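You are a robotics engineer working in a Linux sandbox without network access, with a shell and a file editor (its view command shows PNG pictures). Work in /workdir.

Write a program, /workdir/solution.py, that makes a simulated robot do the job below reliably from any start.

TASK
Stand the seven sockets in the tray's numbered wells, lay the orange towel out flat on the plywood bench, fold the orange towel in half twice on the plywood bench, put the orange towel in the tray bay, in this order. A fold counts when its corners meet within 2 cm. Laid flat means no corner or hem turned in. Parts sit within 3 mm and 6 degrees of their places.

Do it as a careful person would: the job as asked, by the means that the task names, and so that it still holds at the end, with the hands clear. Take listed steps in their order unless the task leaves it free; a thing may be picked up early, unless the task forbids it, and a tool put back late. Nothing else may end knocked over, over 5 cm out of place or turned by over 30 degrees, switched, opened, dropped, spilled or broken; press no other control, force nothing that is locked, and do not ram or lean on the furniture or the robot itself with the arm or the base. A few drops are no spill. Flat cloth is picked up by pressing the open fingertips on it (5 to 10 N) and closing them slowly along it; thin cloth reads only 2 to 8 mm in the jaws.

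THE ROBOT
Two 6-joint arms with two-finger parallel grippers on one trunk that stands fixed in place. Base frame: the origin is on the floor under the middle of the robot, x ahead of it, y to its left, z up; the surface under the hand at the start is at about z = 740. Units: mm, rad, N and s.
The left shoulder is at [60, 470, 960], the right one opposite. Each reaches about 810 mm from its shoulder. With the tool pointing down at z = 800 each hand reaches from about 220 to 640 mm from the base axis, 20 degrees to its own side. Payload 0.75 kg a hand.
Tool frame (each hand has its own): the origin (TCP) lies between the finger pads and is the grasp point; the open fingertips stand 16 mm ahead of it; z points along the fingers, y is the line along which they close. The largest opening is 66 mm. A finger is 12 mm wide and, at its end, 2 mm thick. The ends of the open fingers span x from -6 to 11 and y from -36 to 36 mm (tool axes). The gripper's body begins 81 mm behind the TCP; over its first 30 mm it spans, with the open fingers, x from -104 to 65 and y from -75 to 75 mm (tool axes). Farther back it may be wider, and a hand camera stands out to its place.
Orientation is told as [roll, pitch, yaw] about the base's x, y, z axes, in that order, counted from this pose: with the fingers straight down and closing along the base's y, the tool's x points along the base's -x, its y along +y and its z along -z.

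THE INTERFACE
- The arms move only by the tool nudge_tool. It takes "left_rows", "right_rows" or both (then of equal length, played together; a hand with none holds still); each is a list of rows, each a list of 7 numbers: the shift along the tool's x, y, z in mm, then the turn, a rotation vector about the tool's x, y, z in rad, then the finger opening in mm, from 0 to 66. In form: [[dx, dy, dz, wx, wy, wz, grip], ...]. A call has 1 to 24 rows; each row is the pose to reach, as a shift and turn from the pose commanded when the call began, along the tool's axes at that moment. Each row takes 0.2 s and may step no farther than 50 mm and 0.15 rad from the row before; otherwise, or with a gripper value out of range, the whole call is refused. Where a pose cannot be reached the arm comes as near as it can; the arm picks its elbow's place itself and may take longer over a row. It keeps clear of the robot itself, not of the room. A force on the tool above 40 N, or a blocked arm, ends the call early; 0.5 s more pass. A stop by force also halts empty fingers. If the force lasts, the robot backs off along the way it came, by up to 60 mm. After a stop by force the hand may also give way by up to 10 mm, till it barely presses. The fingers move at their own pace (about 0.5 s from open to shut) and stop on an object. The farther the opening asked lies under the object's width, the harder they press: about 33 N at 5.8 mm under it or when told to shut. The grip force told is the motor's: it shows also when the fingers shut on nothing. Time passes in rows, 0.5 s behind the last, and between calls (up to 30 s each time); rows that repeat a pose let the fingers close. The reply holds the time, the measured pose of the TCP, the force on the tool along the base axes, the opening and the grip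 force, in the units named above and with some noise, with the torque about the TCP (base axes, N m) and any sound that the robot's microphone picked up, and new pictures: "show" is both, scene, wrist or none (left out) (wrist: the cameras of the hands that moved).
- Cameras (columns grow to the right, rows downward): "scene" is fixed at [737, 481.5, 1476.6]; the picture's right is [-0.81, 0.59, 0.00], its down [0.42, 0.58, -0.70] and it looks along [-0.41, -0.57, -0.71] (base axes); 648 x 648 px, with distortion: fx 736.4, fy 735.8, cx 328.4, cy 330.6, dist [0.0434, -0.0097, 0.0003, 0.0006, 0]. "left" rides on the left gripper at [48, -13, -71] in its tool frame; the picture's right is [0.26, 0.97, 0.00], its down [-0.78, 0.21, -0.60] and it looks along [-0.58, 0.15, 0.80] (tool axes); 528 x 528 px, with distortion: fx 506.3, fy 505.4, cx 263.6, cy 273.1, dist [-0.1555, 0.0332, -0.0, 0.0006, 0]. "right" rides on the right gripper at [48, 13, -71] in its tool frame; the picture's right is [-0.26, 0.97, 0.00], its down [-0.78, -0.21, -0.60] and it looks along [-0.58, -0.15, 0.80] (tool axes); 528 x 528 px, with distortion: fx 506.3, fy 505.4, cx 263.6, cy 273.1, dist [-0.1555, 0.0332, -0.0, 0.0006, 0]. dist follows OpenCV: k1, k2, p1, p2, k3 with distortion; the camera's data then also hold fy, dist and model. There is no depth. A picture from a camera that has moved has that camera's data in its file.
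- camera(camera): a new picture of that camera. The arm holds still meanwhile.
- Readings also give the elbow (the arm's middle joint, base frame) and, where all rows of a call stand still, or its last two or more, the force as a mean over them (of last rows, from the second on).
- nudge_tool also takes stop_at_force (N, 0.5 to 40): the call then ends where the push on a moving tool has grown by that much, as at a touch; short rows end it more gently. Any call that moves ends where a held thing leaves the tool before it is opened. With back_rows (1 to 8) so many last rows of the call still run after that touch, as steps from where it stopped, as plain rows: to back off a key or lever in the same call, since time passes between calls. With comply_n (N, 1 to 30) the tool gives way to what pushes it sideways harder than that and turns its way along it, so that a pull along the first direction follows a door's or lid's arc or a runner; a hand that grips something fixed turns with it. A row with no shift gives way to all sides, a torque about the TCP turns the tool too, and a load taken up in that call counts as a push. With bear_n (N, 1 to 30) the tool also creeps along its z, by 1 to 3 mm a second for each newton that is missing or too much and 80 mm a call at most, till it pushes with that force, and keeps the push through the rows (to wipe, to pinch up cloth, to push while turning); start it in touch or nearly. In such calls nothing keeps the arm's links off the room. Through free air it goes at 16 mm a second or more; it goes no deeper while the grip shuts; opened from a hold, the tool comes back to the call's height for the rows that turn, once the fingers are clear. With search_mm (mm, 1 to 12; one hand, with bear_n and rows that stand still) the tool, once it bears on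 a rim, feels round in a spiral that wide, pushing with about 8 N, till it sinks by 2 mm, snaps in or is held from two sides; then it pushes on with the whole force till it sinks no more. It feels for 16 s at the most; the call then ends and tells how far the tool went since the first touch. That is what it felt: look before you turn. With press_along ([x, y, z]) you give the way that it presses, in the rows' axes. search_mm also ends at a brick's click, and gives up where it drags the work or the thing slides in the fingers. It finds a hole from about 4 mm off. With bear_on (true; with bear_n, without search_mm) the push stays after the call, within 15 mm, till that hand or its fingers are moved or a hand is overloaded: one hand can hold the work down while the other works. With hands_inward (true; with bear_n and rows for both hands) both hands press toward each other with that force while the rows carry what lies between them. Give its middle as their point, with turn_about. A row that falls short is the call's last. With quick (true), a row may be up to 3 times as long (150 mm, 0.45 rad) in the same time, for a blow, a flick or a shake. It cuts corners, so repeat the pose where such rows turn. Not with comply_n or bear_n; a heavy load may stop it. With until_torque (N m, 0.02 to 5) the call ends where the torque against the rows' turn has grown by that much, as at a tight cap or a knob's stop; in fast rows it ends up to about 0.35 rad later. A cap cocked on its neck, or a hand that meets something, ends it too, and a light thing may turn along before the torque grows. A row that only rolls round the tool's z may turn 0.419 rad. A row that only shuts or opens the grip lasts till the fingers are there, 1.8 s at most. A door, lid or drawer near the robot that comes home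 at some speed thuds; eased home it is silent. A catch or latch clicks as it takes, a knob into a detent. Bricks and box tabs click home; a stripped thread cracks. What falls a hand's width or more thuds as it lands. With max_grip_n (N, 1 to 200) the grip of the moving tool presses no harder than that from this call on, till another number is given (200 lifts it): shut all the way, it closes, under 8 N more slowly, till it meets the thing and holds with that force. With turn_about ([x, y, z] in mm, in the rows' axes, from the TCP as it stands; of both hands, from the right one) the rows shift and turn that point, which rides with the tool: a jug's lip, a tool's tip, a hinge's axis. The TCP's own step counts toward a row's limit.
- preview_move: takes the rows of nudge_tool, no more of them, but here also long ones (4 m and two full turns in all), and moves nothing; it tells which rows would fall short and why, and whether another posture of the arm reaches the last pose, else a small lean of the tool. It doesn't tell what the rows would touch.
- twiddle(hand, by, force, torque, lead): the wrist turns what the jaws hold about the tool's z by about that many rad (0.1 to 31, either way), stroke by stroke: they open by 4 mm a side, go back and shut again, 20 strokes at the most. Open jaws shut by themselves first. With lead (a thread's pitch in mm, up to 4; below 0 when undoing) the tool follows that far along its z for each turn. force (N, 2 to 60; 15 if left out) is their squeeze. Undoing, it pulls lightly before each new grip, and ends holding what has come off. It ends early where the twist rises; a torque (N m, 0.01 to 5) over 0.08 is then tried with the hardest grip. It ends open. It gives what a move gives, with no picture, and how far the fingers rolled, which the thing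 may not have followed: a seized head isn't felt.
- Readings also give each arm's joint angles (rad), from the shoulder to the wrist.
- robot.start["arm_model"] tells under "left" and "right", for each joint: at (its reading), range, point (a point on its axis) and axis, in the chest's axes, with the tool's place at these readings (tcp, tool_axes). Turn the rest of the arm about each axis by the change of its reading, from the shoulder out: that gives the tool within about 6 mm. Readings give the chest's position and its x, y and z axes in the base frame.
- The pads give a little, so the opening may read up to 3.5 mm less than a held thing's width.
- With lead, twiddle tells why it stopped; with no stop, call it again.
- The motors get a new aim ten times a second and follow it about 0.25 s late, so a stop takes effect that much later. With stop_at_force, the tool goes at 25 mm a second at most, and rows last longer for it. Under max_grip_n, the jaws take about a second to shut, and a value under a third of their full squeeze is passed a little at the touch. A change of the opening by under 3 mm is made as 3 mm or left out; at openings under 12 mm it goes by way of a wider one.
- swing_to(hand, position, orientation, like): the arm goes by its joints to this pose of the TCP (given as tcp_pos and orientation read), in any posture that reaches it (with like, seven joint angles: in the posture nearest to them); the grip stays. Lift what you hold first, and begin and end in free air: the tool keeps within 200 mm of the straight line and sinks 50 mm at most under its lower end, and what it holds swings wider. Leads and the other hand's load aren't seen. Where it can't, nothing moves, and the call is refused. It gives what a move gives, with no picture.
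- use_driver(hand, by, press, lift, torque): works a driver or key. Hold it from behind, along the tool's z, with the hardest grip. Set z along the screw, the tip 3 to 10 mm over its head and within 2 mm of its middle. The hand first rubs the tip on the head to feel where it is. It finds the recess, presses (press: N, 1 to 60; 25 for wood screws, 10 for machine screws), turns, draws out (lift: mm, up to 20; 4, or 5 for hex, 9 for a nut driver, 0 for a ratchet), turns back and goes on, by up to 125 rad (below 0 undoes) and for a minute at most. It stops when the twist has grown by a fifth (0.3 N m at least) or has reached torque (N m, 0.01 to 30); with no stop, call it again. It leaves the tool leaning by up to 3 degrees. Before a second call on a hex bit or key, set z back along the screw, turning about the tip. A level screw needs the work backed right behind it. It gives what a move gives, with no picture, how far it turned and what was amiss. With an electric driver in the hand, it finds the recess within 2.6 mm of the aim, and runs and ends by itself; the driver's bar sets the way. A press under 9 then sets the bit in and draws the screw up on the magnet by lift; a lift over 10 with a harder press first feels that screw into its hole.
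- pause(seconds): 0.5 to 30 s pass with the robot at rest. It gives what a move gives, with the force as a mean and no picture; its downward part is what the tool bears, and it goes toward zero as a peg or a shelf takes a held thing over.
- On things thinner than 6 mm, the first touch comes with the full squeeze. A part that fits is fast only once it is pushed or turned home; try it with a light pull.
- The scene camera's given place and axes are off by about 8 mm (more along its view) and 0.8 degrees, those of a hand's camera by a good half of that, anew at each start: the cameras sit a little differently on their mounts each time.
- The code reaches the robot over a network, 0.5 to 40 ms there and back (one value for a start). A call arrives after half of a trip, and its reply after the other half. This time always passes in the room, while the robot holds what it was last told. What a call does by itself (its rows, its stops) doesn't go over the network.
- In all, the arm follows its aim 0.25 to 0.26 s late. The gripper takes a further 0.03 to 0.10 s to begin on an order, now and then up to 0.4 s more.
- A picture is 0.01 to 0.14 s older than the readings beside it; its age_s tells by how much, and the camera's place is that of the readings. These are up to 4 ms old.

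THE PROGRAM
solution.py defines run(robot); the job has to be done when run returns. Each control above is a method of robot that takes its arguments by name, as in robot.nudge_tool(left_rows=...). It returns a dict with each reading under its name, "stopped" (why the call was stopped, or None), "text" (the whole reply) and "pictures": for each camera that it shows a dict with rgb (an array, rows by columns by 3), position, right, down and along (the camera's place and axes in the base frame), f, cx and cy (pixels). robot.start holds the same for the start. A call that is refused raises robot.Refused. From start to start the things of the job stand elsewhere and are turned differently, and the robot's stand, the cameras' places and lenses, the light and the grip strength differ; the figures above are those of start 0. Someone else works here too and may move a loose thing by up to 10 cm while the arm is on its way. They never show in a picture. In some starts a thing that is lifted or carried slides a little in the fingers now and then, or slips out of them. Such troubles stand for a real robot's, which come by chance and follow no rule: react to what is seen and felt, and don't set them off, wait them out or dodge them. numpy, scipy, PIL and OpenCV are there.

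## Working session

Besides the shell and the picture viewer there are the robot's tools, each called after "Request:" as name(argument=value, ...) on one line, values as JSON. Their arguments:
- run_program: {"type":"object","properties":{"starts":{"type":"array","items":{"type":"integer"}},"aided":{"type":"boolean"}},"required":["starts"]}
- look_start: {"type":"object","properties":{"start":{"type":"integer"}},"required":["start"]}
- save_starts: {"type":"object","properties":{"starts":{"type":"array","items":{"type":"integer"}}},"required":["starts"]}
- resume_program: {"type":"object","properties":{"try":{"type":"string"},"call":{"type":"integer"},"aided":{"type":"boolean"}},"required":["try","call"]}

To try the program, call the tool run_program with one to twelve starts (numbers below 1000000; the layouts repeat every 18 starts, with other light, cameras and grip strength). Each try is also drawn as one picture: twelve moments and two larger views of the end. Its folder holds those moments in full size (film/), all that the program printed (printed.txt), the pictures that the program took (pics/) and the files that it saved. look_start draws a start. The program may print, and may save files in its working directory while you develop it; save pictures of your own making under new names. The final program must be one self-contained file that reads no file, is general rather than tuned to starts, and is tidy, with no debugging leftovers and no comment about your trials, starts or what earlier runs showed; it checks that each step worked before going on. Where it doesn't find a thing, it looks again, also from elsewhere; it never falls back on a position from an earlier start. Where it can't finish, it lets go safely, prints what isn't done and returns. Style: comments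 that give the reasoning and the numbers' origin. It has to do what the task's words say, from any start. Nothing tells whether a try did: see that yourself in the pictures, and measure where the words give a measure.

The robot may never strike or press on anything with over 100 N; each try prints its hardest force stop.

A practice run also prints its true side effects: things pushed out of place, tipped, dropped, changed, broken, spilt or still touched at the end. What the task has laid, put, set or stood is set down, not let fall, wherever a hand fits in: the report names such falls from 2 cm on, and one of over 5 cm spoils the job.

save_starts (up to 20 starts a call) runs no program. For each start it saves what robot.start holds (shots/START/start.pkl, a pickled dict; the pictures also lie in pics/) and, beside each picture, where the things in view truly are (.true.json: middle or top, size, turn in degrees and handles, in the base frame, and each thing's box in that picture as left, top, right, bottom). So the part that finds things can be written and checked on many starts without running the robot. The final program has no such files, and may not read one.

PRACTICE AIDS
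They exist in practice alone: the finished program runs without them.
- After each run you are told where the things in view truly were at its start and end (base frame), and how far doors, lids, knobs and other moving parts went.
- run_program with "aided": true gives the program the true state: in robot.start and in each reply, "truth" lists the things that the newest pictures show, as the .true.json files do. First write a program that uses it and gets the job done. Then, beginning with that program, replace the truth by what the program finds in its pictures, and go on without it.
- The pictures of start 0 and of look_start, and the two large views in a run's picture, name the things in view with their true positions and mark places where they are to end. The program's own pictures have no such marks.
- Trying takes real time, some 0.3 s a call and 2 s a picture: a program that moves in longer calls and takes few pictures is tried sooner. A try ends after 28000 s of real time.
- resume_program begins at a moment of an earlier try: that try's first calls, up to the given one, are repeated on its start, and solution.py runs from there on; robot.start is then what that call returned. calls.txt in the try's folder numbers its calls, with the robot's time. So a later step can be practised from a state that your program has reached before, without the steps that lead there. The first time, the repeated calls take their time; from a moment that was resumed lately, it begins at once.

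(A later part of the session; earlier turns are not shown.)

```bash
cd /workdir; cat src/c_tray.py src/d_cell.py
```

```text
# ======================================================================================
# The tray, and calibration on it
# ======================================================================================

# The tray, measured in pictures. Its frame lies on the bench under its middle, with x from
# the row of wells to the bay and y towards the smallest well.
SIZES = (11, 13, 15, 17, 19, 22, 24)
TRAY_HALF = np.array([135.0, 145.0])
TRAY_WALL_TOP, TRAY_ROW_TOP, TRAY_FLOOR, TRAY_WALL = 40.0, 22.2, 8.0, 8.0
TRAY_ROW_END, WELL_X, LABEL_X = -77.0, -99.0, -126.0
BAY_X, BAY_HALF = 25.0, np.array([101.5, 137.0])
WELL_Y = dict(zip(SIZES, (120.7, 89.55, 55.5, 18.5, -21.5, -64.65, -111.25)))
WELL_RADIUS = dict(zip(SIZES, (8.8, 10.1, 11.6, 13.1, 14.6, 16.3, 18.0)))


class Tray:
    """Where the tray stands."""

    def __init__(self, x, y, yaw):
        self.pos, self.yaw, self.axes = np.array([x, y, BENCH]), yaw, turn(yaw * UP)

    def place(self, *local):
        return self.pos + self.axes @ np.array(local, float)

    def local(self, points):
        return (np.asarray(points) - self.pos) @ self.axes

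    def well(self, size):
        return self.place(WELL_X, WELL_Y[size], TRAY_ROW_TOP)

    def distance(self, points):
        """How far points lie outside the tray, seen from above (below 0: inside)."""
        over = np.abs((np.asarray(points)[..., :2] - self.pos[:2]) @ self.axes[:2, :2]) - TRAY_HALF
        return np.linalg.norm(np.maximum(over, 0), axis=-1) + np.minimum(over.max(-1), 0)

    def ground(self, point):
        """The height at which a thing rests: on the bench, in the bay or a well, or on the row."""
        if self.distance(point) > 0:
            return BENCH
        sunk = self.local(point)[0] > TRAY_ROW_END or any(norm((self.well(size) - point)[:2]) < 5 for size in SIZES)
        return BENCH + (TRAY_FLOOR if sunk else TRAY_ROW_TOP)

    def corners(self):
        return np.array([self.place(x * TRAY_HALF[0], y * TRAY_HALF[1], z * (TRAY_WALL_TOP if x > 0 else TRAY_ROW_TOP))
                         for x in (-1, 1) for y in (-1, 1) for z in (0, 1)]
                        + [self.place(TRAY_ROW_END, y * TRAY_HALF[1], TRAY_WALL_TOP) for y in (-1, 1)])

    def rims(self, sizes, count=24):
        outline = Outline()
        for size in sizes:
            outline.circle(self.well(size), WELL_RADIUS[size], count)
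        return outline

    def silhouette(self, eye):
        """The tray's edges against the bench: a side's foot if the side shows, else its top."""
        (x, y), eye, outline = TRAY_HALF, self.local(eye), Outline()
        sides = [((-x, -y), (-x, y), (1, 0), TRAY_ROW_TOP, 30), ((x, -y), (x, y), (-1, 0), TRAY_WALL_TOP, 30)]
        for s in (-1, 1):
            sides += [((-x, s * y), (TRAY_ROW_END - 10, s * y), (0, -s), TRAY_ROW_TOP, 6),
                      ((TRAY_ROW_END, s * y), (x, s * y), (0, -s), TRAY_WALL_TOP, 22)]
        for a, b, inward, top, count in sides:
            z = 0.0 if (eye[:2] - a) @ inward < 0 else top
            outline.line(self.place(*a, z), self.place(*b, z), self.axes @ at(inward, 0), count, 0.04)
        return outline


def match_row(view, near, reach, yaws, scales=(1.0,), filled=()):
    """Search a rectified picture for the dark wells and the white numbers beside them.

    Returns the three best matches, each as its score, the tray and the scale it appears at:
    the row also resembles itself when shifted by one well.
    """
    grid = Grid(near[:2] - reach - 162, near[:2] + reach + 162, 1.5)
    grey, seen = view.resample(grid.points(BENCH + TRAY_ROW_TOP), np.log(view.grey() + 0.15))
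    seen = seen.astype(np.float32)
    grey = seen * (grey - cv2.GaussianBlur(grey * seen, (0, 0), 9) / (cv2.GaussianBlur(seen, (0, 0), 9) + 1e-3))
    grey = np.clip(grey, -0.6, 0.6)
    half = int(160 / grid.step)
    trials, scores = [(yaw, scale) for yaw in yaws for scale in scales], []
    for yaw, scale in trials:
        pattern = np.zeros((2 * half + 1, 2 * half + 1), np.float32)
        for size in SIZES:
            radius = WELL_RADIUS[size]
            spots = [] if size in filled else [(WELL_X, radius + 5, 0.7), (WELL_X, radius, -1.0)]
            for x, spot, value in spots + [(LABEL_X, 10, -0.5), (LABEL_X, 6, 1.5)]:
                i, j, _ = 16 * (half + turn(yaw * UP) @ [x - WELL_X, WELL_Y[size], 0] * scale / grid.step)
                cv2.circle(pattern, (int(j), int(i)), int(16 * spot * scale / grid.step), value, -1, cv2.LINE_8, 4)
        scores.append(cv2.matchTemplate(grey, pattern, cv2.TM_CCORR) / np.abs(pattern).sum())
    best, which, matches = np.max(scores, 0), np.argmax(scores, 0), []
    for index in peaks(best, int(18 / grid.step))[:3]:
        yaw, scale = trials[which[index]]
        middle = grid.place(np.add(index, half)) - WELL_X * heading(yaw)[:2]
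        matches.append((float(best[index]), Tray(*middle, yaw), scale))
    return matches


def fit_to_tray(view, tray, reaches, spread, wells=SIZES):
    """Move the camera until the tray's edges fall on those in its picture.

    spread is how far the camera may be off, as a turn about the row's middle and a shift.
    Returns the view, the information on these six and the number of edge points that agree.
    """
    grey, redness, pivot = view.grey(), view.redness(), tray.well(17)
    rims, step = tray.rims(wells), np.zeros(6)
    for reach in reaches:
        current = view.moved(step, pivot)
        sides = tray.silhouette(current.pos)
        found = [rims.seek(current, grey, reach), sides.seek(current, redness, reach)]
        good = np.r_[found[0][2] > 0.08, found[1][2] > 0.04]
        points = np.vstack([rims.points, sides.points])[good]
        pixels, normals = (np.vstack([f[k] for f in found])[good] for k in (0, 1))
        # Edges of hue are softer than the wells' rims and lean towards their darker side.
        trust = np.r_[np.ones(len(rims.points)), np.full(len(sides.points), 0.6)][good]

        def misses(s):
            return ((view.moved(s, pivot).project(points) - pixels) * normals).sum(1) * trust
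        step, left, information = robust_fit(misses, step, np.asarray(spread, float), max(reach / 2.5, 1.0))
    return view.moved(step, pivot), information, int((np.abs(left) < 1.0).sum())


def snap_to_tray(view, tray, reach=65, filled=()):
    """fit_to_tray for a camera whose place is known only within some degrees."""
    yaws, here = tray.yaw + np.radians(np.arange(-10, 10.1, 1.25)), tray.place(WELL_X, 0, TRAY_ROW_TOP)
    fits = []
    for _, seen, scale in match_row(view, here, reach, yaws, (0.96, 1.0, 1.04), filled):
        back = turn((tray.yaw - seen.yaw) * UP)
        guess = view.placed(here + back @ (view.pos - seen.place(WELL_X, 0, TRAY_ROW_TOP)) / scale, view.axes @ back.T)
        fits.append(fit_to_tray(guess, tray, (14, 10, 7, 5, 3, 2), [0.06] * 3 + [8.0] * 3, set(SIZES) - set(filled)))
    return max(fits, key=lambda fit: fit[2])


def tray_as_seen(tray, view, fitted, pivot):
    """The tray, moved so that view sees it (best near pivot) as the fitted camera sees it now."""
    back = view.axes.T @ fitted.axes
    moved = Tray(0, 0, tray.yaw + turn_vector(back)[2])
    moved.pos[:2] = (view.pos + back @ (pivot - fitted.pos) - moved.axes @ tray.local(pivot))[:2]
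    return moved


def fit_fingertips(arm, views, opening):
    """Find the camera's place on the hand from the fingers; False if they do not show.

    The black fingers are what stays put while warm-coloured wood passes behind them.
    """
    warmth = cv2.GaussianBlur(np.mean([v.rgb for v in views], 0).astype(np.float32) @ np.float32([1, 0, -0.8]), (0, 0), 1.0)
    dark, light = np.percentile(warmth, [5, 55])
    image = np.clip((warmth - dark) / (0.7 * (light - dark)), 0, 1)
    outline = Outline()
    for s in (-1, 1):
        near, far = np.array([5.2, s * opening / 2, TIP]), np.array([-5.2, s * opening / 2, TIP])
        outline.line(near, far, UP, 12, 0.15)
        outline.line(far, far + [-5.5, 0, -30], -X_AXIS, 12, 0.15)
        outline.line(near, near + [0, s * 10.8, -10], UP, 10, 0.15)
    view = views[0].placed(arm.mount_pos, arm.mount_axes)
    shifts = 2.0 * (np.indices((23, 23, 23)).reshape(3, -1).T - 11)
    (outer, seen), (inner, _) = (view.resample(outline.points + k * outline.across - shifts[:, None], image) for k in (2, -2))
    shift = shifts[np.argmax(((outer - inner) * seen).mean(1) - 2e-4 * (shifts ** 2).sum(1))]
    for reach in (14, 10, 7, 5, 3):
        pixels, normals, strength = outline.seek(view.placed(arm.mount_pos + shift, view.axes), image, reach)
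        good = strength > 0.15

        def misses(s):
            return ((view.project(outline.points - s) - pixels) * normals).sum(1)[good]
        shift, left, _ = robust_fit(misses, shift, np.full(3, 8.0), max(reach / 1.5, 3.0))
    arm.camera_pos = arm.mount_pos + shift
    dbg("fingers", arm.name, shift, (np.abs(left) < 3).sum(), np.median(np.abs(left)))  #DBG
    return (np.abs(left) < 3).sum() >= 42      # more than one finger's worth of the 68 points


def solve_calibration(arms, tray, sightings):
    """Fit both arms' errors and the tray's place to the cameras' places as the tray tells them.

    A sighting is (arm, view as read, view fitted to the tray, information of that fit).
    Returns the tray, and by how many standard deviations each sighting disagrees.
    """
    count, pivot = len(ERROR_SPREAD), tray.well(17)
    # No constant errors explain a picture better than this: 0.05 degrees and 0.25 mm.
    floor = np.diag(np.repeat([1e-3, 0.25], 3) ** 2)
    prior = np.r_[np.ones(2 * count), 1e-3, 1e-3, 0.1]

    def miss(x, arm, read, fitted):
        model = arm.calibrated(read, x[:-3] * ERROR_SPREAD)
        model = model.moved(np.r_[0, 0, -x[-1] / 100, 0, 0, 0], tray.pos + at(x[-3:-1], 0))
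        spin = fitted.axes.T @ model.axes
        return np.r_[turn_vector(spin), fitted.pos - pivot - spin @ (model.pos - at(x[-3:-1], 0) - pivot)]
    x = np.r_[np.concatenate([arm.errors / ERROR_SPREAD for arm in arms]), 0, 0, 0]
    for widths in ((1000, 100, 30, 10), (10, 6, 4, 4)):
        misses, slopes = np.zeros((len(sightings), 6)), np.zeros((len(sightings), 6, len(x)))
        for k, (arm, read, fitted, information) in enumerate(sightings):
            own = np.r_[count * arms.index(arm) + np.arange(count), -3, -2, -1]
            weight = np.linalg.cholesky(np.linalg.inv(np.linalg.inv(information / 4 + 1e-6 * np.eye(6)) + floor)).T
            misses[k] = weight @ miss(x[own], arm, read, fitted)
            for index, step in zip(own, 0.01 * np.eye(len(own))):
                slopes[k, :, index] = (weight @ miss(x[own] + step, arm, read, fitted) - misses[k]) / 0.01
        left = misses
        for width in widths:        # a bad fit must not sway the rest
            weighted = slopes / (1 + (left ** 2).sum(1) / width ** 2)[:, None, None]
            step = -np.linalg.solve(np.einsum("kij,kil", weighted, slopes) + np.diag(prior),
                                    np.einsum("kij,ki", weighted, misses) + prior * x)
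            left = misses + slopes @ step
        x = x + step
    for k, arm in enumerate(arms):
        arm.errors = x[count * k:count * (k + 1)] * ERROR_SPREAD
    return Tray(*(tray.pos[:2] + x[-3:-1]), tray.yaw + x[-1] / 100), np.linalg.norm(left, axis=1)
# The robot's own stand reaches over the bench's near edge up to here (seen in pictures).
STAND_FRONT, STAND_TOP = 185.0, 835.0


class Cell(Hands):
    """The calibrated robot at its bench."""

    def __init__(self, robot):
        super().__init__(robot)
        self.tray = None

    def park(self, *arms):
        """Swing hands up and out to their own side, clear of the work and the cameras."""
        paths = {}
        for arm in arms:
            pos, axes = arm.goal
            rest = (at(arm.shoulder + [270, -70 * arm.side, 0], BENCH + 290), tool_axes(-0.3 * arm.side, 0.25))
            if norm(pos - rest[0]) > 30:
                high = (at(pos, max(pos[2], BENCH + 150)), axes)
                paths[arm] = (arm.glide(arm.goal, high) if pos[2] < BENCH + 145 else []) + arm.glide(high, rest)
        if paths:
            self.play(paths, {arm: OPEN for arm in paths})

    def viewpoint(self, arm, target, distance, axes):
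        """The pose with these axes from which the camera sees the target clear of the fingers."""
        sight = unit(axes @ arm.mount_axes.T @ [0, -0.12, 1])
        pos = target - distance * sight - axes @ arm.camera_pos
        # 110 mm over the bench clears all that stands on it, a heap of cloth included.
        clear = pos[2] > BENCH + 110 + TIP and pos[0] > 210
        return (pos, axes) if clear and arm.reaches(pos, axes) else None

    def overhead(self, arm, target, distance, sight=-UP):
        """The reachable pose that sees the target most nearly along a line of sight, or None."""
        out, best = arm.outward(target), (np.inf, None)
        now = wrap(lean_and_yaw(arm.goal[1])[1] - out)
        for spin in np.arange(-2.7, 2.71, 0.3):
            leans = [(0, 0)] + [(a, b) for a in (0.2, 0.4, 0.55, 0.7) for b in np.arange(12) * np.pi / 6]
            for lean, towards in leans:
                axes = tool_axes(out + spin, lean, out + towards)
                steep = unit(axes @ arm.mount_axes.T @ [0, -0.12, 1]) @ sight
                cost = np.arccos(min(steep, 1.0)) + 0.06 * abs(spin - now)
                if cost < best[0]:
                    pose = self.viewpoint(arm, target, distance, axes)
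                    best = (cost, pose) if pose else best
        return best[1]

    def travel(self, arm, pose, **options):
        """Go to a pose by a way that passes over all that stands on the bench."""
        (pos, axes), high = arm.goal, BENCH + 115
        corners = [(at(pos, high), axes)] * bool(pos[2] < high) + [(at(pose[0], high), pose[1])] * bool(pose[0][2] < high)
        return self.move(arm, *corners, pose, pose, **options)

    def look_down(self, target, distance, sight=-UP):
        """Bring the nearer hand's camera over a point. Returns that arm, or None."""
        for arm in sorted(self.arms, key=lambda arm: norm(arm.shoulder - target)):
            pose = self.overhead(arm, target, distance, sight)
            if pose:
                self.park(self.other(arm))
                self.travel(arm, pose, grip=OPEN)
                return arm
        return None

    def clearance(self, pose, opening, sockets, cloth=()):
        """How far the hand in this pose keeps from bench, tray, robot's stand, sockets and cloth."""
        body = [(x, y, z) for x in (-104, -20, 65) for y in (-75, -38, 0, 38, 75) for z in (-81, -111)] + [(75, 0, -55)]
        points = pose[0] + np.vstack([*finger_points(opening), body]) @ pose[1].T
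        local = self.tray.local(points)
        # Heights are held better than places, so they count threefold.
        wall = (local[:, 0] > 110) | ((np.abs(local[:, 1]) > TRAY_HALF[1] - TRAY_WALL - 4) & (local[:, 0] > TRAY_ROW_END - 4))
        top = np.where(wall, TRAY_WALL_TOP, np.where(local[:, 0] < TRAY_ROW_END + 4, TRAY_ROW_TOP - 3, TRAY_FLOOR))
        gaps = [np.maximum(self.tray.distance(points), 3 * (local[:, 2] - top)), 3 * local[:, 2],
                np.maximum(points[:, 0] - STAND_FRONT, points[:, 2] - STAND_TOP)]
        gaps += [socket.distance(points) for socket in sockets]
        gaps += [(np.abs((socket.body() - pose[0]) @ pose[1] - [-20, 0, -140]) - [85, 75, 59]).max(1) for socket in sockets]
        if len(cloth):      # cloth gives way, so it only has to stay out from between the fingers and under the body
            cloth = (np.array(cloth) - pose[0]) @ pose[1]
            gaps.append(4 + 0.4 * np.maximum(np.maximum(np.abs(cloth[:, 0]) - 8, np.abs(cloth[:, 1]) - opening / 2), 0))
            gaps.append(4 + 0.4 * np.maximum((np.abs(cloth - [-20, 0, -110]) - [100, 85, 45]).max(1), 0))
        return min(gap.min() for gap in gaps)

    def find_tray(self):
        """The tray (None if it does not show) and the scene picture that it was sought in."""
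        view = self.picture("scene")
        score, tray, _ = match_row(view, np.array([420.0, 100, 0]), 350, np.radians(np.arange(-30, 31, 2.0)))[0]
        dbg("tray", score, tray.pos, tray.yaw)  #DBG
        return tray if score > 0.15 else None, view

    def tour(self, arm, tray, opening):
        """Pictures of the tray from postures in which each wrist joint shows its offset."""
        views = []
        for spin, lean, towards in ((0, 0, 0), (0.7, 0.45, -2.0), (1.4, 0.3, 0), (2.4, 0.55, 0), (0.3, 0.3, 0.5),
                                    (-0.7, 0.45, 2.0), (-1.4, 0.35, -0.5), (-2.3, 0.55, 0.2), (0, 0.3, np.pi)):
            poses = (self.viewpoint(arm, target, distance, tool_axes(out + spin * arm.side, lean, out + towards * arm.side))
                     for along in (0, 50, 100) for distance in (270, 330, 400)
                     for target in [tray.place(-70, along * arm.side, 20)] for out in [arm.outward(target)])
            pose = next((pose for pose in poses if pose), None)
            if pose:
                self.travel(arm, pose, grip=opening)
                views.append(self.picture(arm.name))
        self.park(arm)
        return views

    def measure_arms(self):
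        """Look at the tray from several postures of each arm and solve for the arms' errors.

        True if the pictures agree; they do not, for one, if the tray was moved in between.
        """
        tray, scene = self.find_tray()
        pictures = []
        for arm in self.arms if tray else ():
            arm.errors = 0 * arm.errors
            for opening in (OPEN, 40.0):    # wide open, a finger may lie outside the picture
                views = self.tour(arm, tray, opening)
                if len(views) > 1 and fit_fingertips(arm, views, opening):
                    pictures += [(arm, arm.hide_fingers(view, opening)) for view in views]
                    break
        fits = [snap_to_tray(arm.calibrated(view), tray) for arm, view in pictures]
        for _ in range(3):
            sightings = [(arm, view, *fit[:2]) for (arm, view), fit in zip(pictures, fits) if fit[2] > 80]
            if {sighting[0] for sighting in sightings} != set(self.arms):
                return False
            tray, misses = solve_calibration(self.arms, tray, sightings)
            fits = [fit_to_tray(arm.calibrated(view), tray, (6, 4, 3, 2), [0.01] * 3 + [3.0] * 3) for arm, view in pictures]
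        self.tray = tray
        dbg("calibrated", self.tray.pos, self.tray.yaw, misses, [s[0].name[0] for s in sightings], len(pictures))  #DBG
        for arm in self.arms: dbg(arm.name, np.degrees(arm.errors[:6]), arm.errors[6:12], np.degrees(arm.errors[12:]))  #DBG
        _, seen, _ = match_row(scene, self.tray.well(17), 60, self.tray.yaw + np.radians(np.arange(-3, 3.1, 0.5)))[0]  #DBG
        scene = scene.moved(np.r_[0, 0, self.tray.yaw - seen.yaw, self.tray.well(17) - seen.well(17)], seen.well(17))  #DBG
        scene, _, agree = fit_to_tray(scene, self.tray, (5, 3, 2), [0.01] * 3 + [8.0] * 3)  #DBG
        self.scene_place = (scene.pos, scene.axes)  #DBG
        return (misses < 6).sum() > 0.8 * len(pictures)

    def calibrate(self):
        for attempt in range(3):
            self.park(*self.arms)
            for arm in self.arms if attempt else ():    # in case it was the arms that hid the tray
                self.shift(arm, [-40 * attempt, 50 * attempt * arm.side, 0])
            if self.measure_arms():
                return
        raise Stuck("the cameras do not show the tray well enough to go by")
```

```bash
cd /workdir; sed -n 1,270p src/e_sockets.py
```

```text
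# ======================================================================================
# Sockets
# ======================================================================================

# Outer diameter and height of each size, measured in pictures; a well is 1.8 mm wider.
DIAMETER = dict(zip(SIZES, (16.2, 18.8, 21.7, 24.7, 27.5, 31.1, 34.5)))
HEIGHT = dict(zip(SIZES, (37.0, 38.0, 39.0, 40.0, 42.0, 43.0, 45.0)))
DRIVE = {size: 9.5 if size < 17 else 12.7 for size in SIZES}
CHAMFER, WELL_DEPTH = 1.0, 14.2
# Fingertips over the socket's foot. A deep grasp keeps the socket from pivoting on the pads,
# and still brings it to within 4 mm of the well's floor.
GRASP_HEIGHT = 12.0
TRAVEL = BENCH + 70.0       # clears seated sockets (53 mm over the bench) and the heap of cloth
SURE = 0.52                 # edge agreement: sockets reach 0.6 to 0.8, clutter 0.4
FAIR = 0.44                 # the flanks of a fallen socket mirror the bench, so it reaches less


class Socket:
    """A socket's size and pose: the middle of its foot, and axes whose z points to its mouth."""

    def __init__(self, size, foot, axes=np.eye(3), score=0.0):
        self.size, self.foot, self.axes, self.score = size, np.array(foot, float), axes, score
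        self.radius, self.height = DIAMETER[size] / 2, HEIGHT[size]

    @classmethod
    def lying(cls, size, ground, towards):
        """A socket on its side over a point of the ground, with its mouth towards a bearing."""
        axes = turn(towards * UP) @ turn(np.pi / 2 * Y_AXIS)
        return cls(size, ground + DIAMETER[size] / 2 * UP - HEIGHT[size] / 2 * axes[:, 2], axes)

    @property
    def top(self):
        return self.foot + self.height * self.axes[:, 2]

    @property
    def middle(self):
        return (self.foot + self.top) / 2

    @property
    def fallen(self):
        return self.tilt > 0.8

    @property
    def tilt(self):
        return float(np.arccos(np.clip(self.axes[2, 2], -1, 1)))

    def body(self):
        """Points round the foot and the mouth."""
        ring = self.radius * np.array([heading(angle) for angle in np.arange(12) * np.pi / 6]) @ self.axes.T
        return np.vstack([self.foot + ring, self.top + ring])

    def distance(self, points):
        """How far points lie outside the socket."""
        local = (points - self.foot) @ self.axes
        return np.maximum(np.linalg.norm(local[..., :2], axis=-1) - self.radius,
                          np.abs(local[..., 2] - self.height / 2) - self.height / 2)

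    def grasp(self, yaw, lean):
        """The tool's pose, with yaw and lean in the socket's own axes, that centres it on the pads."""
        axes = tool_axes(yaw, lean)
        ahead = np.clip(11 * np.tan(lean) - 1.5, 7 - self.radius, self.radius - 7)
        tip = (GRASP_HEIGHT + 7 * np.sin(abs(lean))) * UP + ahead * heading(yaw)
        return self.foot + self.axes @ (tip - TIP * axes[:, 2]), self.axes @ axes

    def carried(self, old, new):
        """This socket after the hand that holds it has gone from one pose to another."""
        spin = new[1] @ old[1].T
        return Socket(self.size, new[0] + spin @ (self.foot - old[0]), spin @ self.axes, self.score)

    def outline(self, eye):
        """The edges that show from eye, about the middle of the mouth: points and directions."""
        r, h, c = self.radius, self.height, CHAMFER
        sight = self.axes.T @ (eye - self.top)
        angle = np.arange(36) * np.pi / 18
        out, along = np.c_[np.cos(angle), np.sin(angle), 0 * angle], np.c_[-np.sin(angle), np.cos(angle), 0 * angle]
        near = out @ sight > r
        edges = [(r * out - c * UP, along, (out + UP) @ sight > r), (r * out - h * UP, along, near | (sight[2] < -h))]
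        if not -h < sight[2] < 0:       # an end shows: the mouth's hexagon, or the square drive in the foot
            z, flats, width = (0, 6, self.size) if sight[2] > 0 else (-h, 4, DRIVE[self.size])
            flat, slide = np.divmod((np.arange(36) + 0.5) * flats / 36, 1)
            side = np.c_[-np.sin(flat * 2 * np.pi / flats), np.cos(flat * 2 * np.pi / flats), 0 * flat]
            hole = width / 2 * (np.cross(side, UP) + 6 / flats * (slide[:, None] - 0.5) * side)
            edges += [((r - c) * out + z * UP, along, ...), (hole + z * UP, side, ...)]
        if norm(sight[:2]) > 1.5 * r:
            for graze in np.array([-1, 1]) * np.arccos(r / norm(sight[:2])):
                line = r * heading(bearing(sight) + graze) - np.linspace(0.15, 0.95, 9)[:, None] * h * UP
                edges.append((line, np.tile(UP, (9, 1)), ...))
        return tuple(np.vstack([edge[k][edge[2]] for edge in edges]) @ self.axes.T for k in (0, 1))

    def gleams(self, view):
        """True if the rim round the mouth shows as bright grey steel, unlike wood or an empty well.

        Against the picture's median, steel has under 0.5 of the warmth and over 0.75 of the blue;
        an empty well, whose edges fit nearly as well, has over 0.8 and under 0.5.
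        """
        ring = np.array([[heading(k * np.pi / 12) for k in range(24)]]) @ self.axes.T
        rim, seen = view.resample(self.top + (self.radius - CHAMFER + 0.55 * self.size) / 2 * ring)
        if seen.sum() < 6:
            return False
        (red, _, blue), (usual_red, _, usual_blue) = (np.median(rgb + 8.0, 0) for rgb in (rim[seen], view.rgb[view.free][::50]))
        return np.log(red / blue) < 0.65 * np.log(usual_red / usual_blue) and blue > 0.6 * usual_blue

    def fitted(self, view, shifts, turns=(), blurs=(0.8, 0.55, 0.4, 0.28, 0.25, 0.25), count=300):
        """The pose nearby whose edges run best along those in the picture.

        shifts and turns list the ways in which the pose is unsure, each as long as the doubt.
        Polished steel mirrors its surroundings, so only the edges' direction counts, not their
        sign. The search draws poses at random and closes in on the best (cross-entropy method),
        in a picture blurred by fewer millimetres in each round.
        """
        random = np.random.default_rng(0)
        ways = np.array([[*shift, 0, 0, 0] for shift in shifts] + [[0, 0, 0, *spin] for spin in turns])
        mean, spread, socket = np.zeros(len(ways) + 1), np.diag([1.0] * len(ways) + [0.6]), self
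        for blur in blurs:
            points, along = socket.outline(view.pos)
            draws = random.normal(size=(count, len(mean))) @ spread.T
            draws[0] = 0
            steps = draws[:, :-1] @ ways + np.outer(draws[:, -1], np.r_[0, 0, 0, socket.axes[:, 2]])
            spins = Rotation.from_rotvec(steps[:, 3:]).as_matrix()
            # Only the hole shows a turn about the axis; the silhouette must not turn with it.
            tilts = Rotation.from_rotvec(draws[:, :-1] @ ways[:, 3:]).as_matrix()
            inner = (np.linalg.norm(np.cross(points, socket.axes[:, 2]), axis=1) < self.radius - CHAMFER - 0.01)[None, :, None]
            moved, ahead = (np.where(inner, p @ spins.swapaxes(1, 2), p @ tilts.swapaxes(1, 2))
                            + socket.top + steps[:, None, :3] for p in (points, points + 0.3 * along))
            pixels = blur * view.focal[0] / norm(self.top - view.pos)
            scores = view.agreement(moved, ahead, 2 ** (np.clip(round(2 * np.log2(pixels)), -1, 6) / 2))
            order = np.argsort(0.002 * ((mean + draws)[:, :-1] ** 2).sum(1) - scores)[:count // 10]
            weights = np.linspace(1, 0.1, len(order)) ** 2
            best = np.average(draws[order], 0, weights)
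            spread = np.linalg.cholesky(1.2 * np.cov(draws[order].T, aweights=weights) + 0.04 * spread @ spread.T)
            mean, step = mean + best, np.average(steps[order], 0, weights)
            axes = turn(step[3:]) @ socket.axes
            socket = Socket(self.size, socket.top + step[:3] - self.height * axes[:, 2], axes, scores[order[0]])
        return socket


def spot_standing(view, tray, near, reach, sizes):
    """The upright sockets of these sizes round a point; on the tray only if that point is.

    Rings of each size are tried all over the picture, rectified at the height of the mouths;
    the best places are then fitted with the whole outline of the sizes that come into question.
    """
    grid, level = Grid(near[:2] - reach, near[:2] + reach, 0.8), tray.ground(near) + HEIGHT[17]
    flat = view.rectified(grid, level)
    edges = flat.edges(1.2) * flat.free
    offset = (np.indices((53, 53)).T - 26) @ [1, 1j] * grid.step
    scores = []
    for size in SIZES:
        rings = sum(np.exp(-((np.abs(offset) - radius) / 0.9) ** 2) for radius in (DIAMETER[size] / 2 - 0.3, 0.53 * size))
        kernel = rings * np.exp(2j * np.angle(offset)) / rings.sum()
        scores.append(sum(cv2.filter2D(part(edges).astype(np.float32), -1, part(kernel)) for part in (np.real, np.imag)))
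    found = []
    for index in peaks(np.max(scores, 0) * ((tray.distance(grid.points(level)) > 4) | (tray.distance(near) < 0)), 10, 0.25)[:10]:
        pixel, likely = view.project(at(grid.place(index), level)), SIZES[np.argmax([score[index] for score in scores])]
        guesses = [Socket(size, at(view.hit(pixel, z + HEIGHT[size]), z))
                   for size in sizes if size >= likely - 3 for z in BENCH + np.array([0, TRAY_FLOOR, TRAY_ROW_TOP])]
        fits = [guess.fitted(view, np.diag([1, 1, 0.5]), count=200) for guess in guesses if tray.ground(guess.foot) == guess.foot[2]]
        found += sorted((fit for fit in fits if fit.score > SURE and fit.gleams(view)), key=lambda fit: -fit.score)[:1]
    return found


def fit_lying(view, tray, size, middle, towards):
    """A socket lying about along a bearing, fitted with its mouth at the one end and at the other."""
    guesses = (Socket.lying(size, at(middle, tray.ground(middle)), towards + k * np.pi) for k in (0, 1))
    return [guess.fitted(view, np.diag([2.5, 2.5, 0.5]), [0.08 * UP], (1.2, 0.8, 0.55, 0.4, 0.28, 0.25), 200) for guess in guesses]


def spot_lying(view, tray, near, reach, sizes):
    """The fallen sockets of these sizes round a point: patches of grey steel on the warm wood."""
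    grid = Grid(near[:2] - reach, near[:2] + reach, 1.0)
    points, (red, _, blue) = grid.points(BENCH + 14), cv2.split(cv2.GaussianBlur(view.rgb.astype(np.float32), (0, 0), 1.0) + 8)
    warmth, seen = view.resample(points, np.log(red / blue))
    seen &= tray.local(points)[..., 0] > -255
    labels, count = ndimage.label(ndimage.binary_opening(seen & (warmth < 0.55 * np.median(warmth[seen])), iterations=3))
    found = []
    for label in range(1, count + 1):
        patch = points[labels == label]
        middle, sides, angle = cv2.minAreaRect(patch[:, :2].astype(np.float32))
        likely = sorted((size for size in sizes if 0.5 < len(patch) / (DIAMETER[size] * HEIGHT[size]) < 1.6),
                        key=lambda size: abs(DIAMETER[size] - min(sides)))
        fits = [fit for size in likely[:3] for k in (0, 1) if 28 < sides[k] < 62
                for fit in fit_lying(view, tray, size, at(middle, BENCH), np.radians(angle + 90 * k))]
        dbg("   patch", np.round(middle), np.round(sides), [(f.size, round(float(f.score), 2)) for f in fits]) if fits else None  #DBG
        found += sorted((fit for fit in fits if fit.score > FAIR), key=lambda fit: -fit.score)[:1]
    return found


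class SocketWork(Cell):
    """Finds the sockets and stands each in its well."""

    def __init__(self, robot):
        super().__init__(robot)
        self.loose = []         # sockets known to be outside their wells
        self.seated = set()     # sizes seen standing in their wells
        self.cloth = []         # points of the bench seen covered by the towel
        self.mirages = []       # places that turned out to hold no socket that can be taken

    def in_well(self, size):
        return Socket(size, self.tray.well(size) - WELL_DEPTH * UP)

    def obstacles(self, without=None):
        return [s for s in self.loose if s is not without] + [self.in_well(size) for size in self.seated]

    def unseated(self):
        return sorted(set(SIZES) - self.seated)

    # ---- finding ----

    def remember(self, sockets):
        """Note sightings; of two at one place, the surer stands. A size may be one off until seen close."""
        for socket in sockets:
            refuted = sum(norm(socket.middle - place) < 10 for place in self.mirages)
            rivals = [s for s in self.loose if norm(s.middle - socket.middle) < 15 or (s.fallen and s.size == socket.size)]
            if (refuted < 1 + 2 * (socket.score > 0.62)
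                    and all(norm(self.in_well(size).middle - socket.middle) > 15 for size in self.seated)
                    and all((not socket.fallen, socket.score) > (not s.fallen, s.score) for s in rivals)):
                self.loose = [s for s in self.loose if s not in rivals] + [socket]

    def shows_seated(self, view, size):
        """True if the picture shows the socket standing on the floor of its well, 14 mm under the rim."""
        wanted = self.in_well(size)
        seen = wanted.fitted(view, np.diag([1.5, 1.5, 2]), 0.03 * np.eye(3)[:2])
        dbg("check", size, seen.score, seen.top - wanted.top, np.degrees(seen.tilt))  #DBG
        return seen.score > SURE and norm(seen.top - wanted.top) < 6 and seen.gleams(view)

    def review_wells(self):
        """Look along the row: find the tray anew, and see which sockets stand in their wells."""
        known, self.seated = self.seated, set()
        for y in (-60, 60, -120, 120):
            arm = self.look_down(self.tray.place(WELL_X, y, 40), 300)
            if arm:
                view = self.look(arm)
                fitted, _, agree = snap_to_tray(view, self.tray, 120, known)
                moved = tray_as_seen(self.tray, view, fitted, self.tray.well(17))
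                dbg("review", agree, moved.well(17) - self.tray.well(17))  #DBG
                if agree > 60 and norm(moved.well(17) - self.tray.well(17)) > 6:
                    self.tray = moved
                self.seated |= {size for size in self.unseated() if self.shows_seated(view, size)}
            if y > 0 and self.seated >= known:
                return

    def survey(self, first=None):
        """Look down on the bench, place after place, until all loose sockets are found."""
        strip = [self.tray.place(-170, y, 30) for y in (130, -30, -190, -350)]
        wider = [self.tray.place(x, y, 30) for x, y in ((-190, 270), (-200, 50), (-200, -110), (-20, 70), (-20, -70), (-60, -260),
                                                        (-150, -480), (-30, 230), (80, -260), (60, -450))]
        self.loose, self.cloth, views = [], [], []
        for target in ([] if first is None else [at(first, BENCH + 30)]) + strip + wider:
            arm = self.look_down(target, 330)
            if arm:
                views.append((self.look(arm), target))
                view = views[-1][0]
                self.remember(spot_standing(view, self.tray, target, 190, self.unseated()))
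                places = Grid(target - 190, target + 190, 6).points(BENCH + 10)
                orange, seen = view.resample(places, view.orange(self.tray))
                self.cloth += list(places[seen & (orange > 0.5)])
            # Edges tell a fallen socket's size poorly, so those are sought once the others are known.
            for view, place in views if len(views) >= len(strip) or len(self.obstacles()) == len(SIZES) - 1 else ():
                for socket in self.obstacles():
                    view.hide(socket.body(), 3)
                self.remember(spot_lying(view, self.tray, place, 190, set(SIZES) - {s.size for s in self.obstacles()}))
            dbg("survey", target, [(s.size, s.foot[:2].round(1), round(s.score, 2), int(s.fallen)) for s in self.loose])  #DBG
            if len(self.obstacles()) >= len(SIZES):
                return

    def find_mouth(self, socket):
        """A fallen socket as seen from beyond its ends, or None if it is no longer there."""
        line, lead, fits = bearing(socket.axes[:, 2]), 0.0, []
        for towards in sorted((line, line + np.pi), key=lambda angle: -np.cos(angle)):
            arm = self.look_down(socket.middle, 260, unit(heading(towards) - UP))
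```

```bash
cd /workdir; sed -n 271,520p src/e_sockets.py
```

```text
            if arm and abs(lead) < 0.06:
                view = self.look(arm)
                seen = fit_lying(view, self.tray, socket.size, socket.middle, line)
                dbg("mouth", socket.size, [round(float(f.score), 2) for f in seen], unit(view.pos - socket.middle) @ heading(line))  #DBG
                if max(fit.score for fit in seen) > FAIR:
                    lead, fits = lead + seen[0].score - seen[1].score, seen
            if abs(lead) > 0.06:
                break
        return fits[int(lead < 0)] if fits else None

    def close_look(self, arm, socket):
        """The socket as seen from just behind the grasp, or None if it is no longer there."""
        view = self.look(arm)
        if socket.fallen:
            seen = [socket.fitted(view, np.diag([2, 2, 0.5]), [0.04 * UP], (1.2, 0.8, 0.55, 0.4, 0.28))]
        else:
            seen = spot_standing(view, self.tray, socket.foot, 45, self.unseated())
        return max((s for s in seen if norm(s.foot - socket.foot) < 12 and s.score > FAIR), key=lambda s: s.score, default=None)

    # ---- planning ----

    def best_grasp(self, arm, socket, lean, spare, others):
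        """Cost and pose of the roomiest grasp with this lean; a fallen socket leaves one yaw only."""
        best = (np.inf, None)
        for yaw in [bearing(socket.axes.T @ UP * -lean)] if socket.fallen else np.arange(48) * np.pi / 24:
            pos, axes = socket.grasp(yaw, lean)
            if arm.reaches(pos, axes) and arm.reaches(pos + 70 * UP, axes, 10):
                cost = 0.5 * abs(arm.angles(pos, axes)[5])
                if cost < best[0]:
                    room = self.clearance((pos, axes), 2 * socket.radius + spare, others, self.cloth)
                    best = min(best, (cost + 0.12 * max(8 - room, 0) ** 2, (pos, axes)), key=lambda option: option[0])
        return best

    def plan(self, socket, goal):
        """The cheapest way to make socket into goal: cost, arm, and the tool's pose at both.

        The hand's body clears the bench up to a lean of 0.85 rad, just enough to right a fallen
        socket: it is taken leaning from its mouth's side, and stood up leaning the other way.
        """
        others, best = self.obstacles(socket), (np.inf, None, None, None)
        leans = np.arange(0, 0.61, 0.1)
        if socket.fallen:
            leans = np.outer((1.57, 1.35, 1.1) if goal.fallen else (0.82,), (1, -1)).ravel()
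        for lean in leans:
            for arm in self.arms:
                cost = 8 * (abs(lean) - leans[0]) ** 2
                start = self.best_grasp(arm, socket, lean, 14, others) if cost < best[0] else (np.inf, None)
                if cost + start[0] < best[0]:
                    end = self.best_grasp(arm, goal, lean, 10, others)
                    best = min(best, (cost + start[0] + end[0], arm, start[1], end[1]), key=lambda option: option[0])
        return best

    def free_places(self, socket):
        """Places on the bench with room for the socket, those between the arms first."""
        places = [self.tray.place(x, y - self.tray.pos[1], 0) for y in sorted(range(-250, 251, 25), key=abs) for x in (-190, -215, -160)]
        return [place for place in places if self.tray.distance(place) > 40
                and all(s.distance(place + 10 * UP) > 42 for s in self.obstacles(socket))
                and np.linalg.norm(np.reshape(self.cloth, (-1, 3)) - place, axis=1).min(initial=99) > 35]

    def stopover(self, socket):
        """A pose on the free bench that the socket can be given, and from which it can go on."""
        places = self.free_places(socket)
        steps = [(Socket(socket.size, place), self.in_well(socket.size)) for place in places]
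        if socket.fallen:
            steps += [(Socket.lying(socket.size, place, k * np.pi / 4), Socket(socket.size, place)) for place in places for k in range(8)]
        loose, self.loose = self.loose, [s for s in self.loose if s is not socket]
        goal = next((goal for limit in (4, 6) for goal, then in steps
                     if self.plan(socket, goal)[0] < limit and self.plan(goal, then)[0] < limit), None)
        self.loose = loose
        return goal

    def next_step(self, socket):
        """The socket's next pose, and plan's way to it."""
        goal = self.in_well(socket.size)
        way = (np.inf, None, None, None) if socket.fallen else self.plan(socket, goal)
        stop = self.stopover(socket) if way[0] > 6 else None
        return (stop, self.plan(socket, stop)) if stop else (goal, way)

    # ---- handling ----

    def pick(self, arm, socket, pose):
        """Grasp the socket. Returns it if the fingers' gap fits its size (the pads give by about 0.6 mm)."""
        miss = self.creep(arm, pose, pose[1][:, 2], (42, 22, 8, 0), grip=2 * socket.radius + 14)
        for _ in range(2):
            if norm(miss) > 2.5:
                miss = self.creep(arm, pose, UP, (0,))
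        dbg("pick miss", miss)  #DBG
        if norm(miss) < 5:
            self.set_grip(arm, 0, rows=2)
            size = min(SIZES, key=lambda size: abs(DIAMETER[size] - 0.6 - arm.gap)) if socket.fallen else socket.size
            if abs(DIAMETER[size] - 0.6 - arm.gap) < 1.4:
                return Socket(size, socket.foot, socket.axes)
        self.let_go(arm, 2 * socket.radius + 14)
        return None

    def let_go(self, arm, opening):
        """Open the fingers and draw them back along their length."""
        self.set_grip(arm, opening, rows=2)
        pos, axes = arm.goal
        self.move(arm, (pos + axes[:, 2] * 70 / axes[2, 2], axes), step=18)

    def look_in_hand(self, arm, expected):
        """Measure how the socket sits in the fingers. Returns it, or None, and the picture."""
        view, (x, y, z) = self.look(arm), arm.pose[1].T
        bare = view.placed(view.pos, view.axes)
        bare.free = np.ones_like(view.free)
        held = expected.fitted(bare, [2 * x, 1.5 * y, 2 * z], [0.03 * x, 0.06 * y])
        if held.score < 0.6:        # it has slid or pivoted on the pads
            guesses = [Socket(held.size, arm.tip + turn(pivot * y) @ (expected.foot - arm.tip) + slide * z, turn(pivot * y) @ expected.axes)
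                       for slide in (-4, 0, 5, 10, 15) for pivot in (-0.4, -0.2, 0, 0.2, 0.4)]
            held = max((guess.fitted(bare, [3 * x, 1.5 * y, 3 * z], [0.03 * x, 0.1 * y], (1.2, 0.8, 0.55, 0.4, 0.28), 200)
                        for guess in guesses), key=lambda fit: fit.score)
        held = held.fitted(bare, [0.5 * x, 0.4 * y, 0.5 * z], [0.012 * x, 0.02 * y], (0.28, 0.25, 0.2, 0.2))
        dbg("in hand", held.score, "foot", arm.pose[1].T @ (held.foot - arm.tip), "change", arm.pose[1].T @ (held.foot - expected.foot), np.degrees(held.tilt))  #DBG
        return held if held.score > SURE else None, view

    def follow_tray(self, view, hidden):
        """Correct the tray's place by a close picture, if that shows enough of its edges."""
        for socket in hidden:
            view.hide(socket.body(), 4)
        fitted, _, agree = fit_to_tray(view, self.tray, (14, 9, 6, 4, 3), [0.002, 0.002, 0.012, 3, 3, 0.5])
        dbg("tray", agree)  #DBG
        if agree >= 14:
            self.tray = tray_as_seen(self.tray, view, fitted, self.tray.well(hidden[0].size))

    def sink(self, arm, held, axes):
        """Feel the held socket into its well with the tool turned to axes; True once it is in.

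        Every move leaves the wrist about a millimetre off, which is all the play there is. So
        the foot is kept pressed on the rim by some 3 N (the arm yields 1 mm to a newton) and
        steered by the readings, in a widening spiral, until it sinks. Harder, it would pivot
        between the pads or drag the tray.
        """
        well, (pos, now) = self.tray.well(held.size), arm.pose
        hold = now.T @ (held.foot - pos)
        enough = min(WELL_DEPTH, (axes @ (TIP * UP - hold))[2] - 5.5 * abs(axes[2, 0])) - 3
        self.creep(arm, (well + 2 * UP - axes @ hold, axes), -UP, (32, 18, 8, 3, 0))
        lag, push, last = (arm.goal[0] - arm.pose[0])[2], 3.0, -np.inf
        for step in range(18):
            pos, now = arm.pose
            miss = well - pos - now @ hold
            dbg("   sink", step, miss)  #DBG
            if miss[2] > enough:
                return True
            if miss[2] > 2:     # inside: the wall steers, and only its friction has to be overcome
                push, steer = push + 1.5 if miss[2] < last + 1 else 3.5, 0.3 * miss
            else:
                push, steer = 3.0, 0.8 * (miss + 0.16 * max(step - 5, 0) * heading(2.0 * step))
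            if push > 9:
                break
            last = miss[2]
            self.play({arm: [(at(arm.goal[0] + steer, pos[2] + lag - push), arm.goal[1])]})
        return False

    def seat(self, arm, held, pose):
        """Bring the held socket over its well and stand it there. Returns it if it is still held."""
        axes = pose[1]
        for _ in range(5):
            hold = arm.pose[1].T @ (held.foot - arm.pose[0])
            # Looking from behind the grasp shows the well's rim beside the socket's foot.
            over = self.tray.well(held.size) - axes @ hold + axes[:, 2] * (TRAVEL - 3 - BENCH - TRAY_ROW_TOP) / axes[2, 2]
            before = arm.pose
            self.move(arm, (at(arm.goal[0], max(arm.goal[0][2], over[2] + 8)), arm.goal[1]), (over + 8 * UP, axes), (over, axes), step=30)
            if arm.gap < held.radius:
                return None
            held = held.carried(before, arm.pose)
            seen, view = self.look_in_hand(arm, held)
            if seen is None:
                break
            self.follow_tray(view, [seen] + self.obstacles())
            before = arm.pose
            axes = turn(np.cross(seen.axes[:, 2], UP)) @ before[1]
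            if self.sink(arm, seen, axes):
                return self.let_go(arm, 2 * held.radius + 10)
            held = seen.carried(before, arm.pose)
        return held

    def set_down(self, arm, held, goal, pose):
        """Put the held socket on the bench. False if it is lost on the way."""
        before = arm.pose
        over = pose[0] + (TRAVEL - BENCH) * UP
        self.move(arm, (at(arm.goal[0], max(arm.goal[0][2], over[2])), arm.goal[1]), (over, pose[1]), step=30)
        if arm.gap < held.radius:
            return False
        held = self.look_in_hand(arm, held.carried(before, arm.pose))[0] or held.carried(before, arm.pose)
        axes = turn(np.cross(held.axes[:, 2], goal.axes[:, 2])) @ arm.pose[1]
        miss = self.creep(arm, (goal.foot - axes @ arm.pose[1].T @ (held.foot - arm.pose[0]), axes), -UP, (30, 12, 3, -2))
        dbg("set down", miss, arm.force)  #DBG
        self.let_go(arm, 2 * held.radius + 14)
        self.loose.append(goal)
        return True

    def put_back(self, arm, held):
        """Stand a socket that will not go into its well on the nearest free place."""
        for place in sorted(self.free_places(held), key=lambda place: norm(place - held.foot)):
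            for spin in (0, 0.5, -0.5, 1, -1):
                goal = Socket(held.size, place, turn(spin * UP) @ turn(np.cross(held.axes[:, 2], UP)) @ held.axes)
                pose = (place + goal.axes @ held.axes.T @ (arm.pose[0] - held.foot), goal.axes @ held.axes.T @ arm.pose[1])
                if arm.reaches(*pose) and self.clearance(pose, 2 * held.radius + 14, self.obstacles()) > 3:
                    return self.set_down(arm, held, goal, pose)
        raise Stuck("there is no room to put a socket down")

    def transfer(self, socket):
        """Take one socket a step nearer to its well. False if things are not as believed."""
        self.loose.remove(socket)
        seen = self.find_mouth(socket) if socket.fallen else socket
        for _ in range(3):
            goal, (_, arm, start, end) = self.next_step(seen) if seen else (None, [None] * 4)
            if arm is None:
                self.mirages.append(socket.middle)
                return False
            socket = seen
            dbg("TRANSFER", socket.size, socket.foot, socket.axes[:, 2], "to", goal.foot, goal.axes[:, 2], arm.name)  #DBG
            self.park(self.other(arm))
            self.travel(arm, (start[0] + start[1][:, 2] * 62 / start[1][2, 2], start[1]), grip=OPEN)
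            seen = self.close_look(arm, socket)
            dbg("close", seen and (seen.size, seen.foot - socket.foot, seen.score))  #DBG
            if seen and seen.size == socket.size and norm(seen.foot - socket.foot) < 4:
                break
        else:
            return False
        held = self.pick(arm, seen, (start[0] + at(seen.middle - socket.middle, 0), start[1]))
        if held is None:
            return False
        if self.tray.distance(goal.foot) > 0:
            goal = Socket.lying(held.size, at(goal.middle, BENCH), bearing(goal.axes[:, 2])) if goal.fallen else Socket(held.size, goal.foot)
            return self.set_down(arm, held, goal, end)
        held = self.seat(arm, held, end)
        if held and arm.gap > held.radius:
            self.put_back(arm, held)
        elif arm.grip > 0:
            self.set_grip(arm, OPEN)
            self.seated |= {size for size in [seen.size] if self.shows_seated(self.look(arm), size)}
        return seen.size in self.seated

    def stand_sockets(self):
        self.survey()
        for _ in range(4 * len(SIZES)):
            # The roomiest first: each one gone makes room for the rest. Fallen ones need the most.
            socket = min((s for s in self.loose if s.size not in self.seated), default=None,
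                         key=lambda s: 1e3 if s.fallen else min(self.plan(s, self.in_well(s.size))[0], 1e4))
            if socket is None or not self.transfer(socket):
                self.review_wells()
                if not self.unseated():
                    return
                self.survey(socket and socket.middle)
                if socket is None and not self.loose:
                    break
        raise Stuck(f"sockets not in their wells: {self.unseated()}")
```

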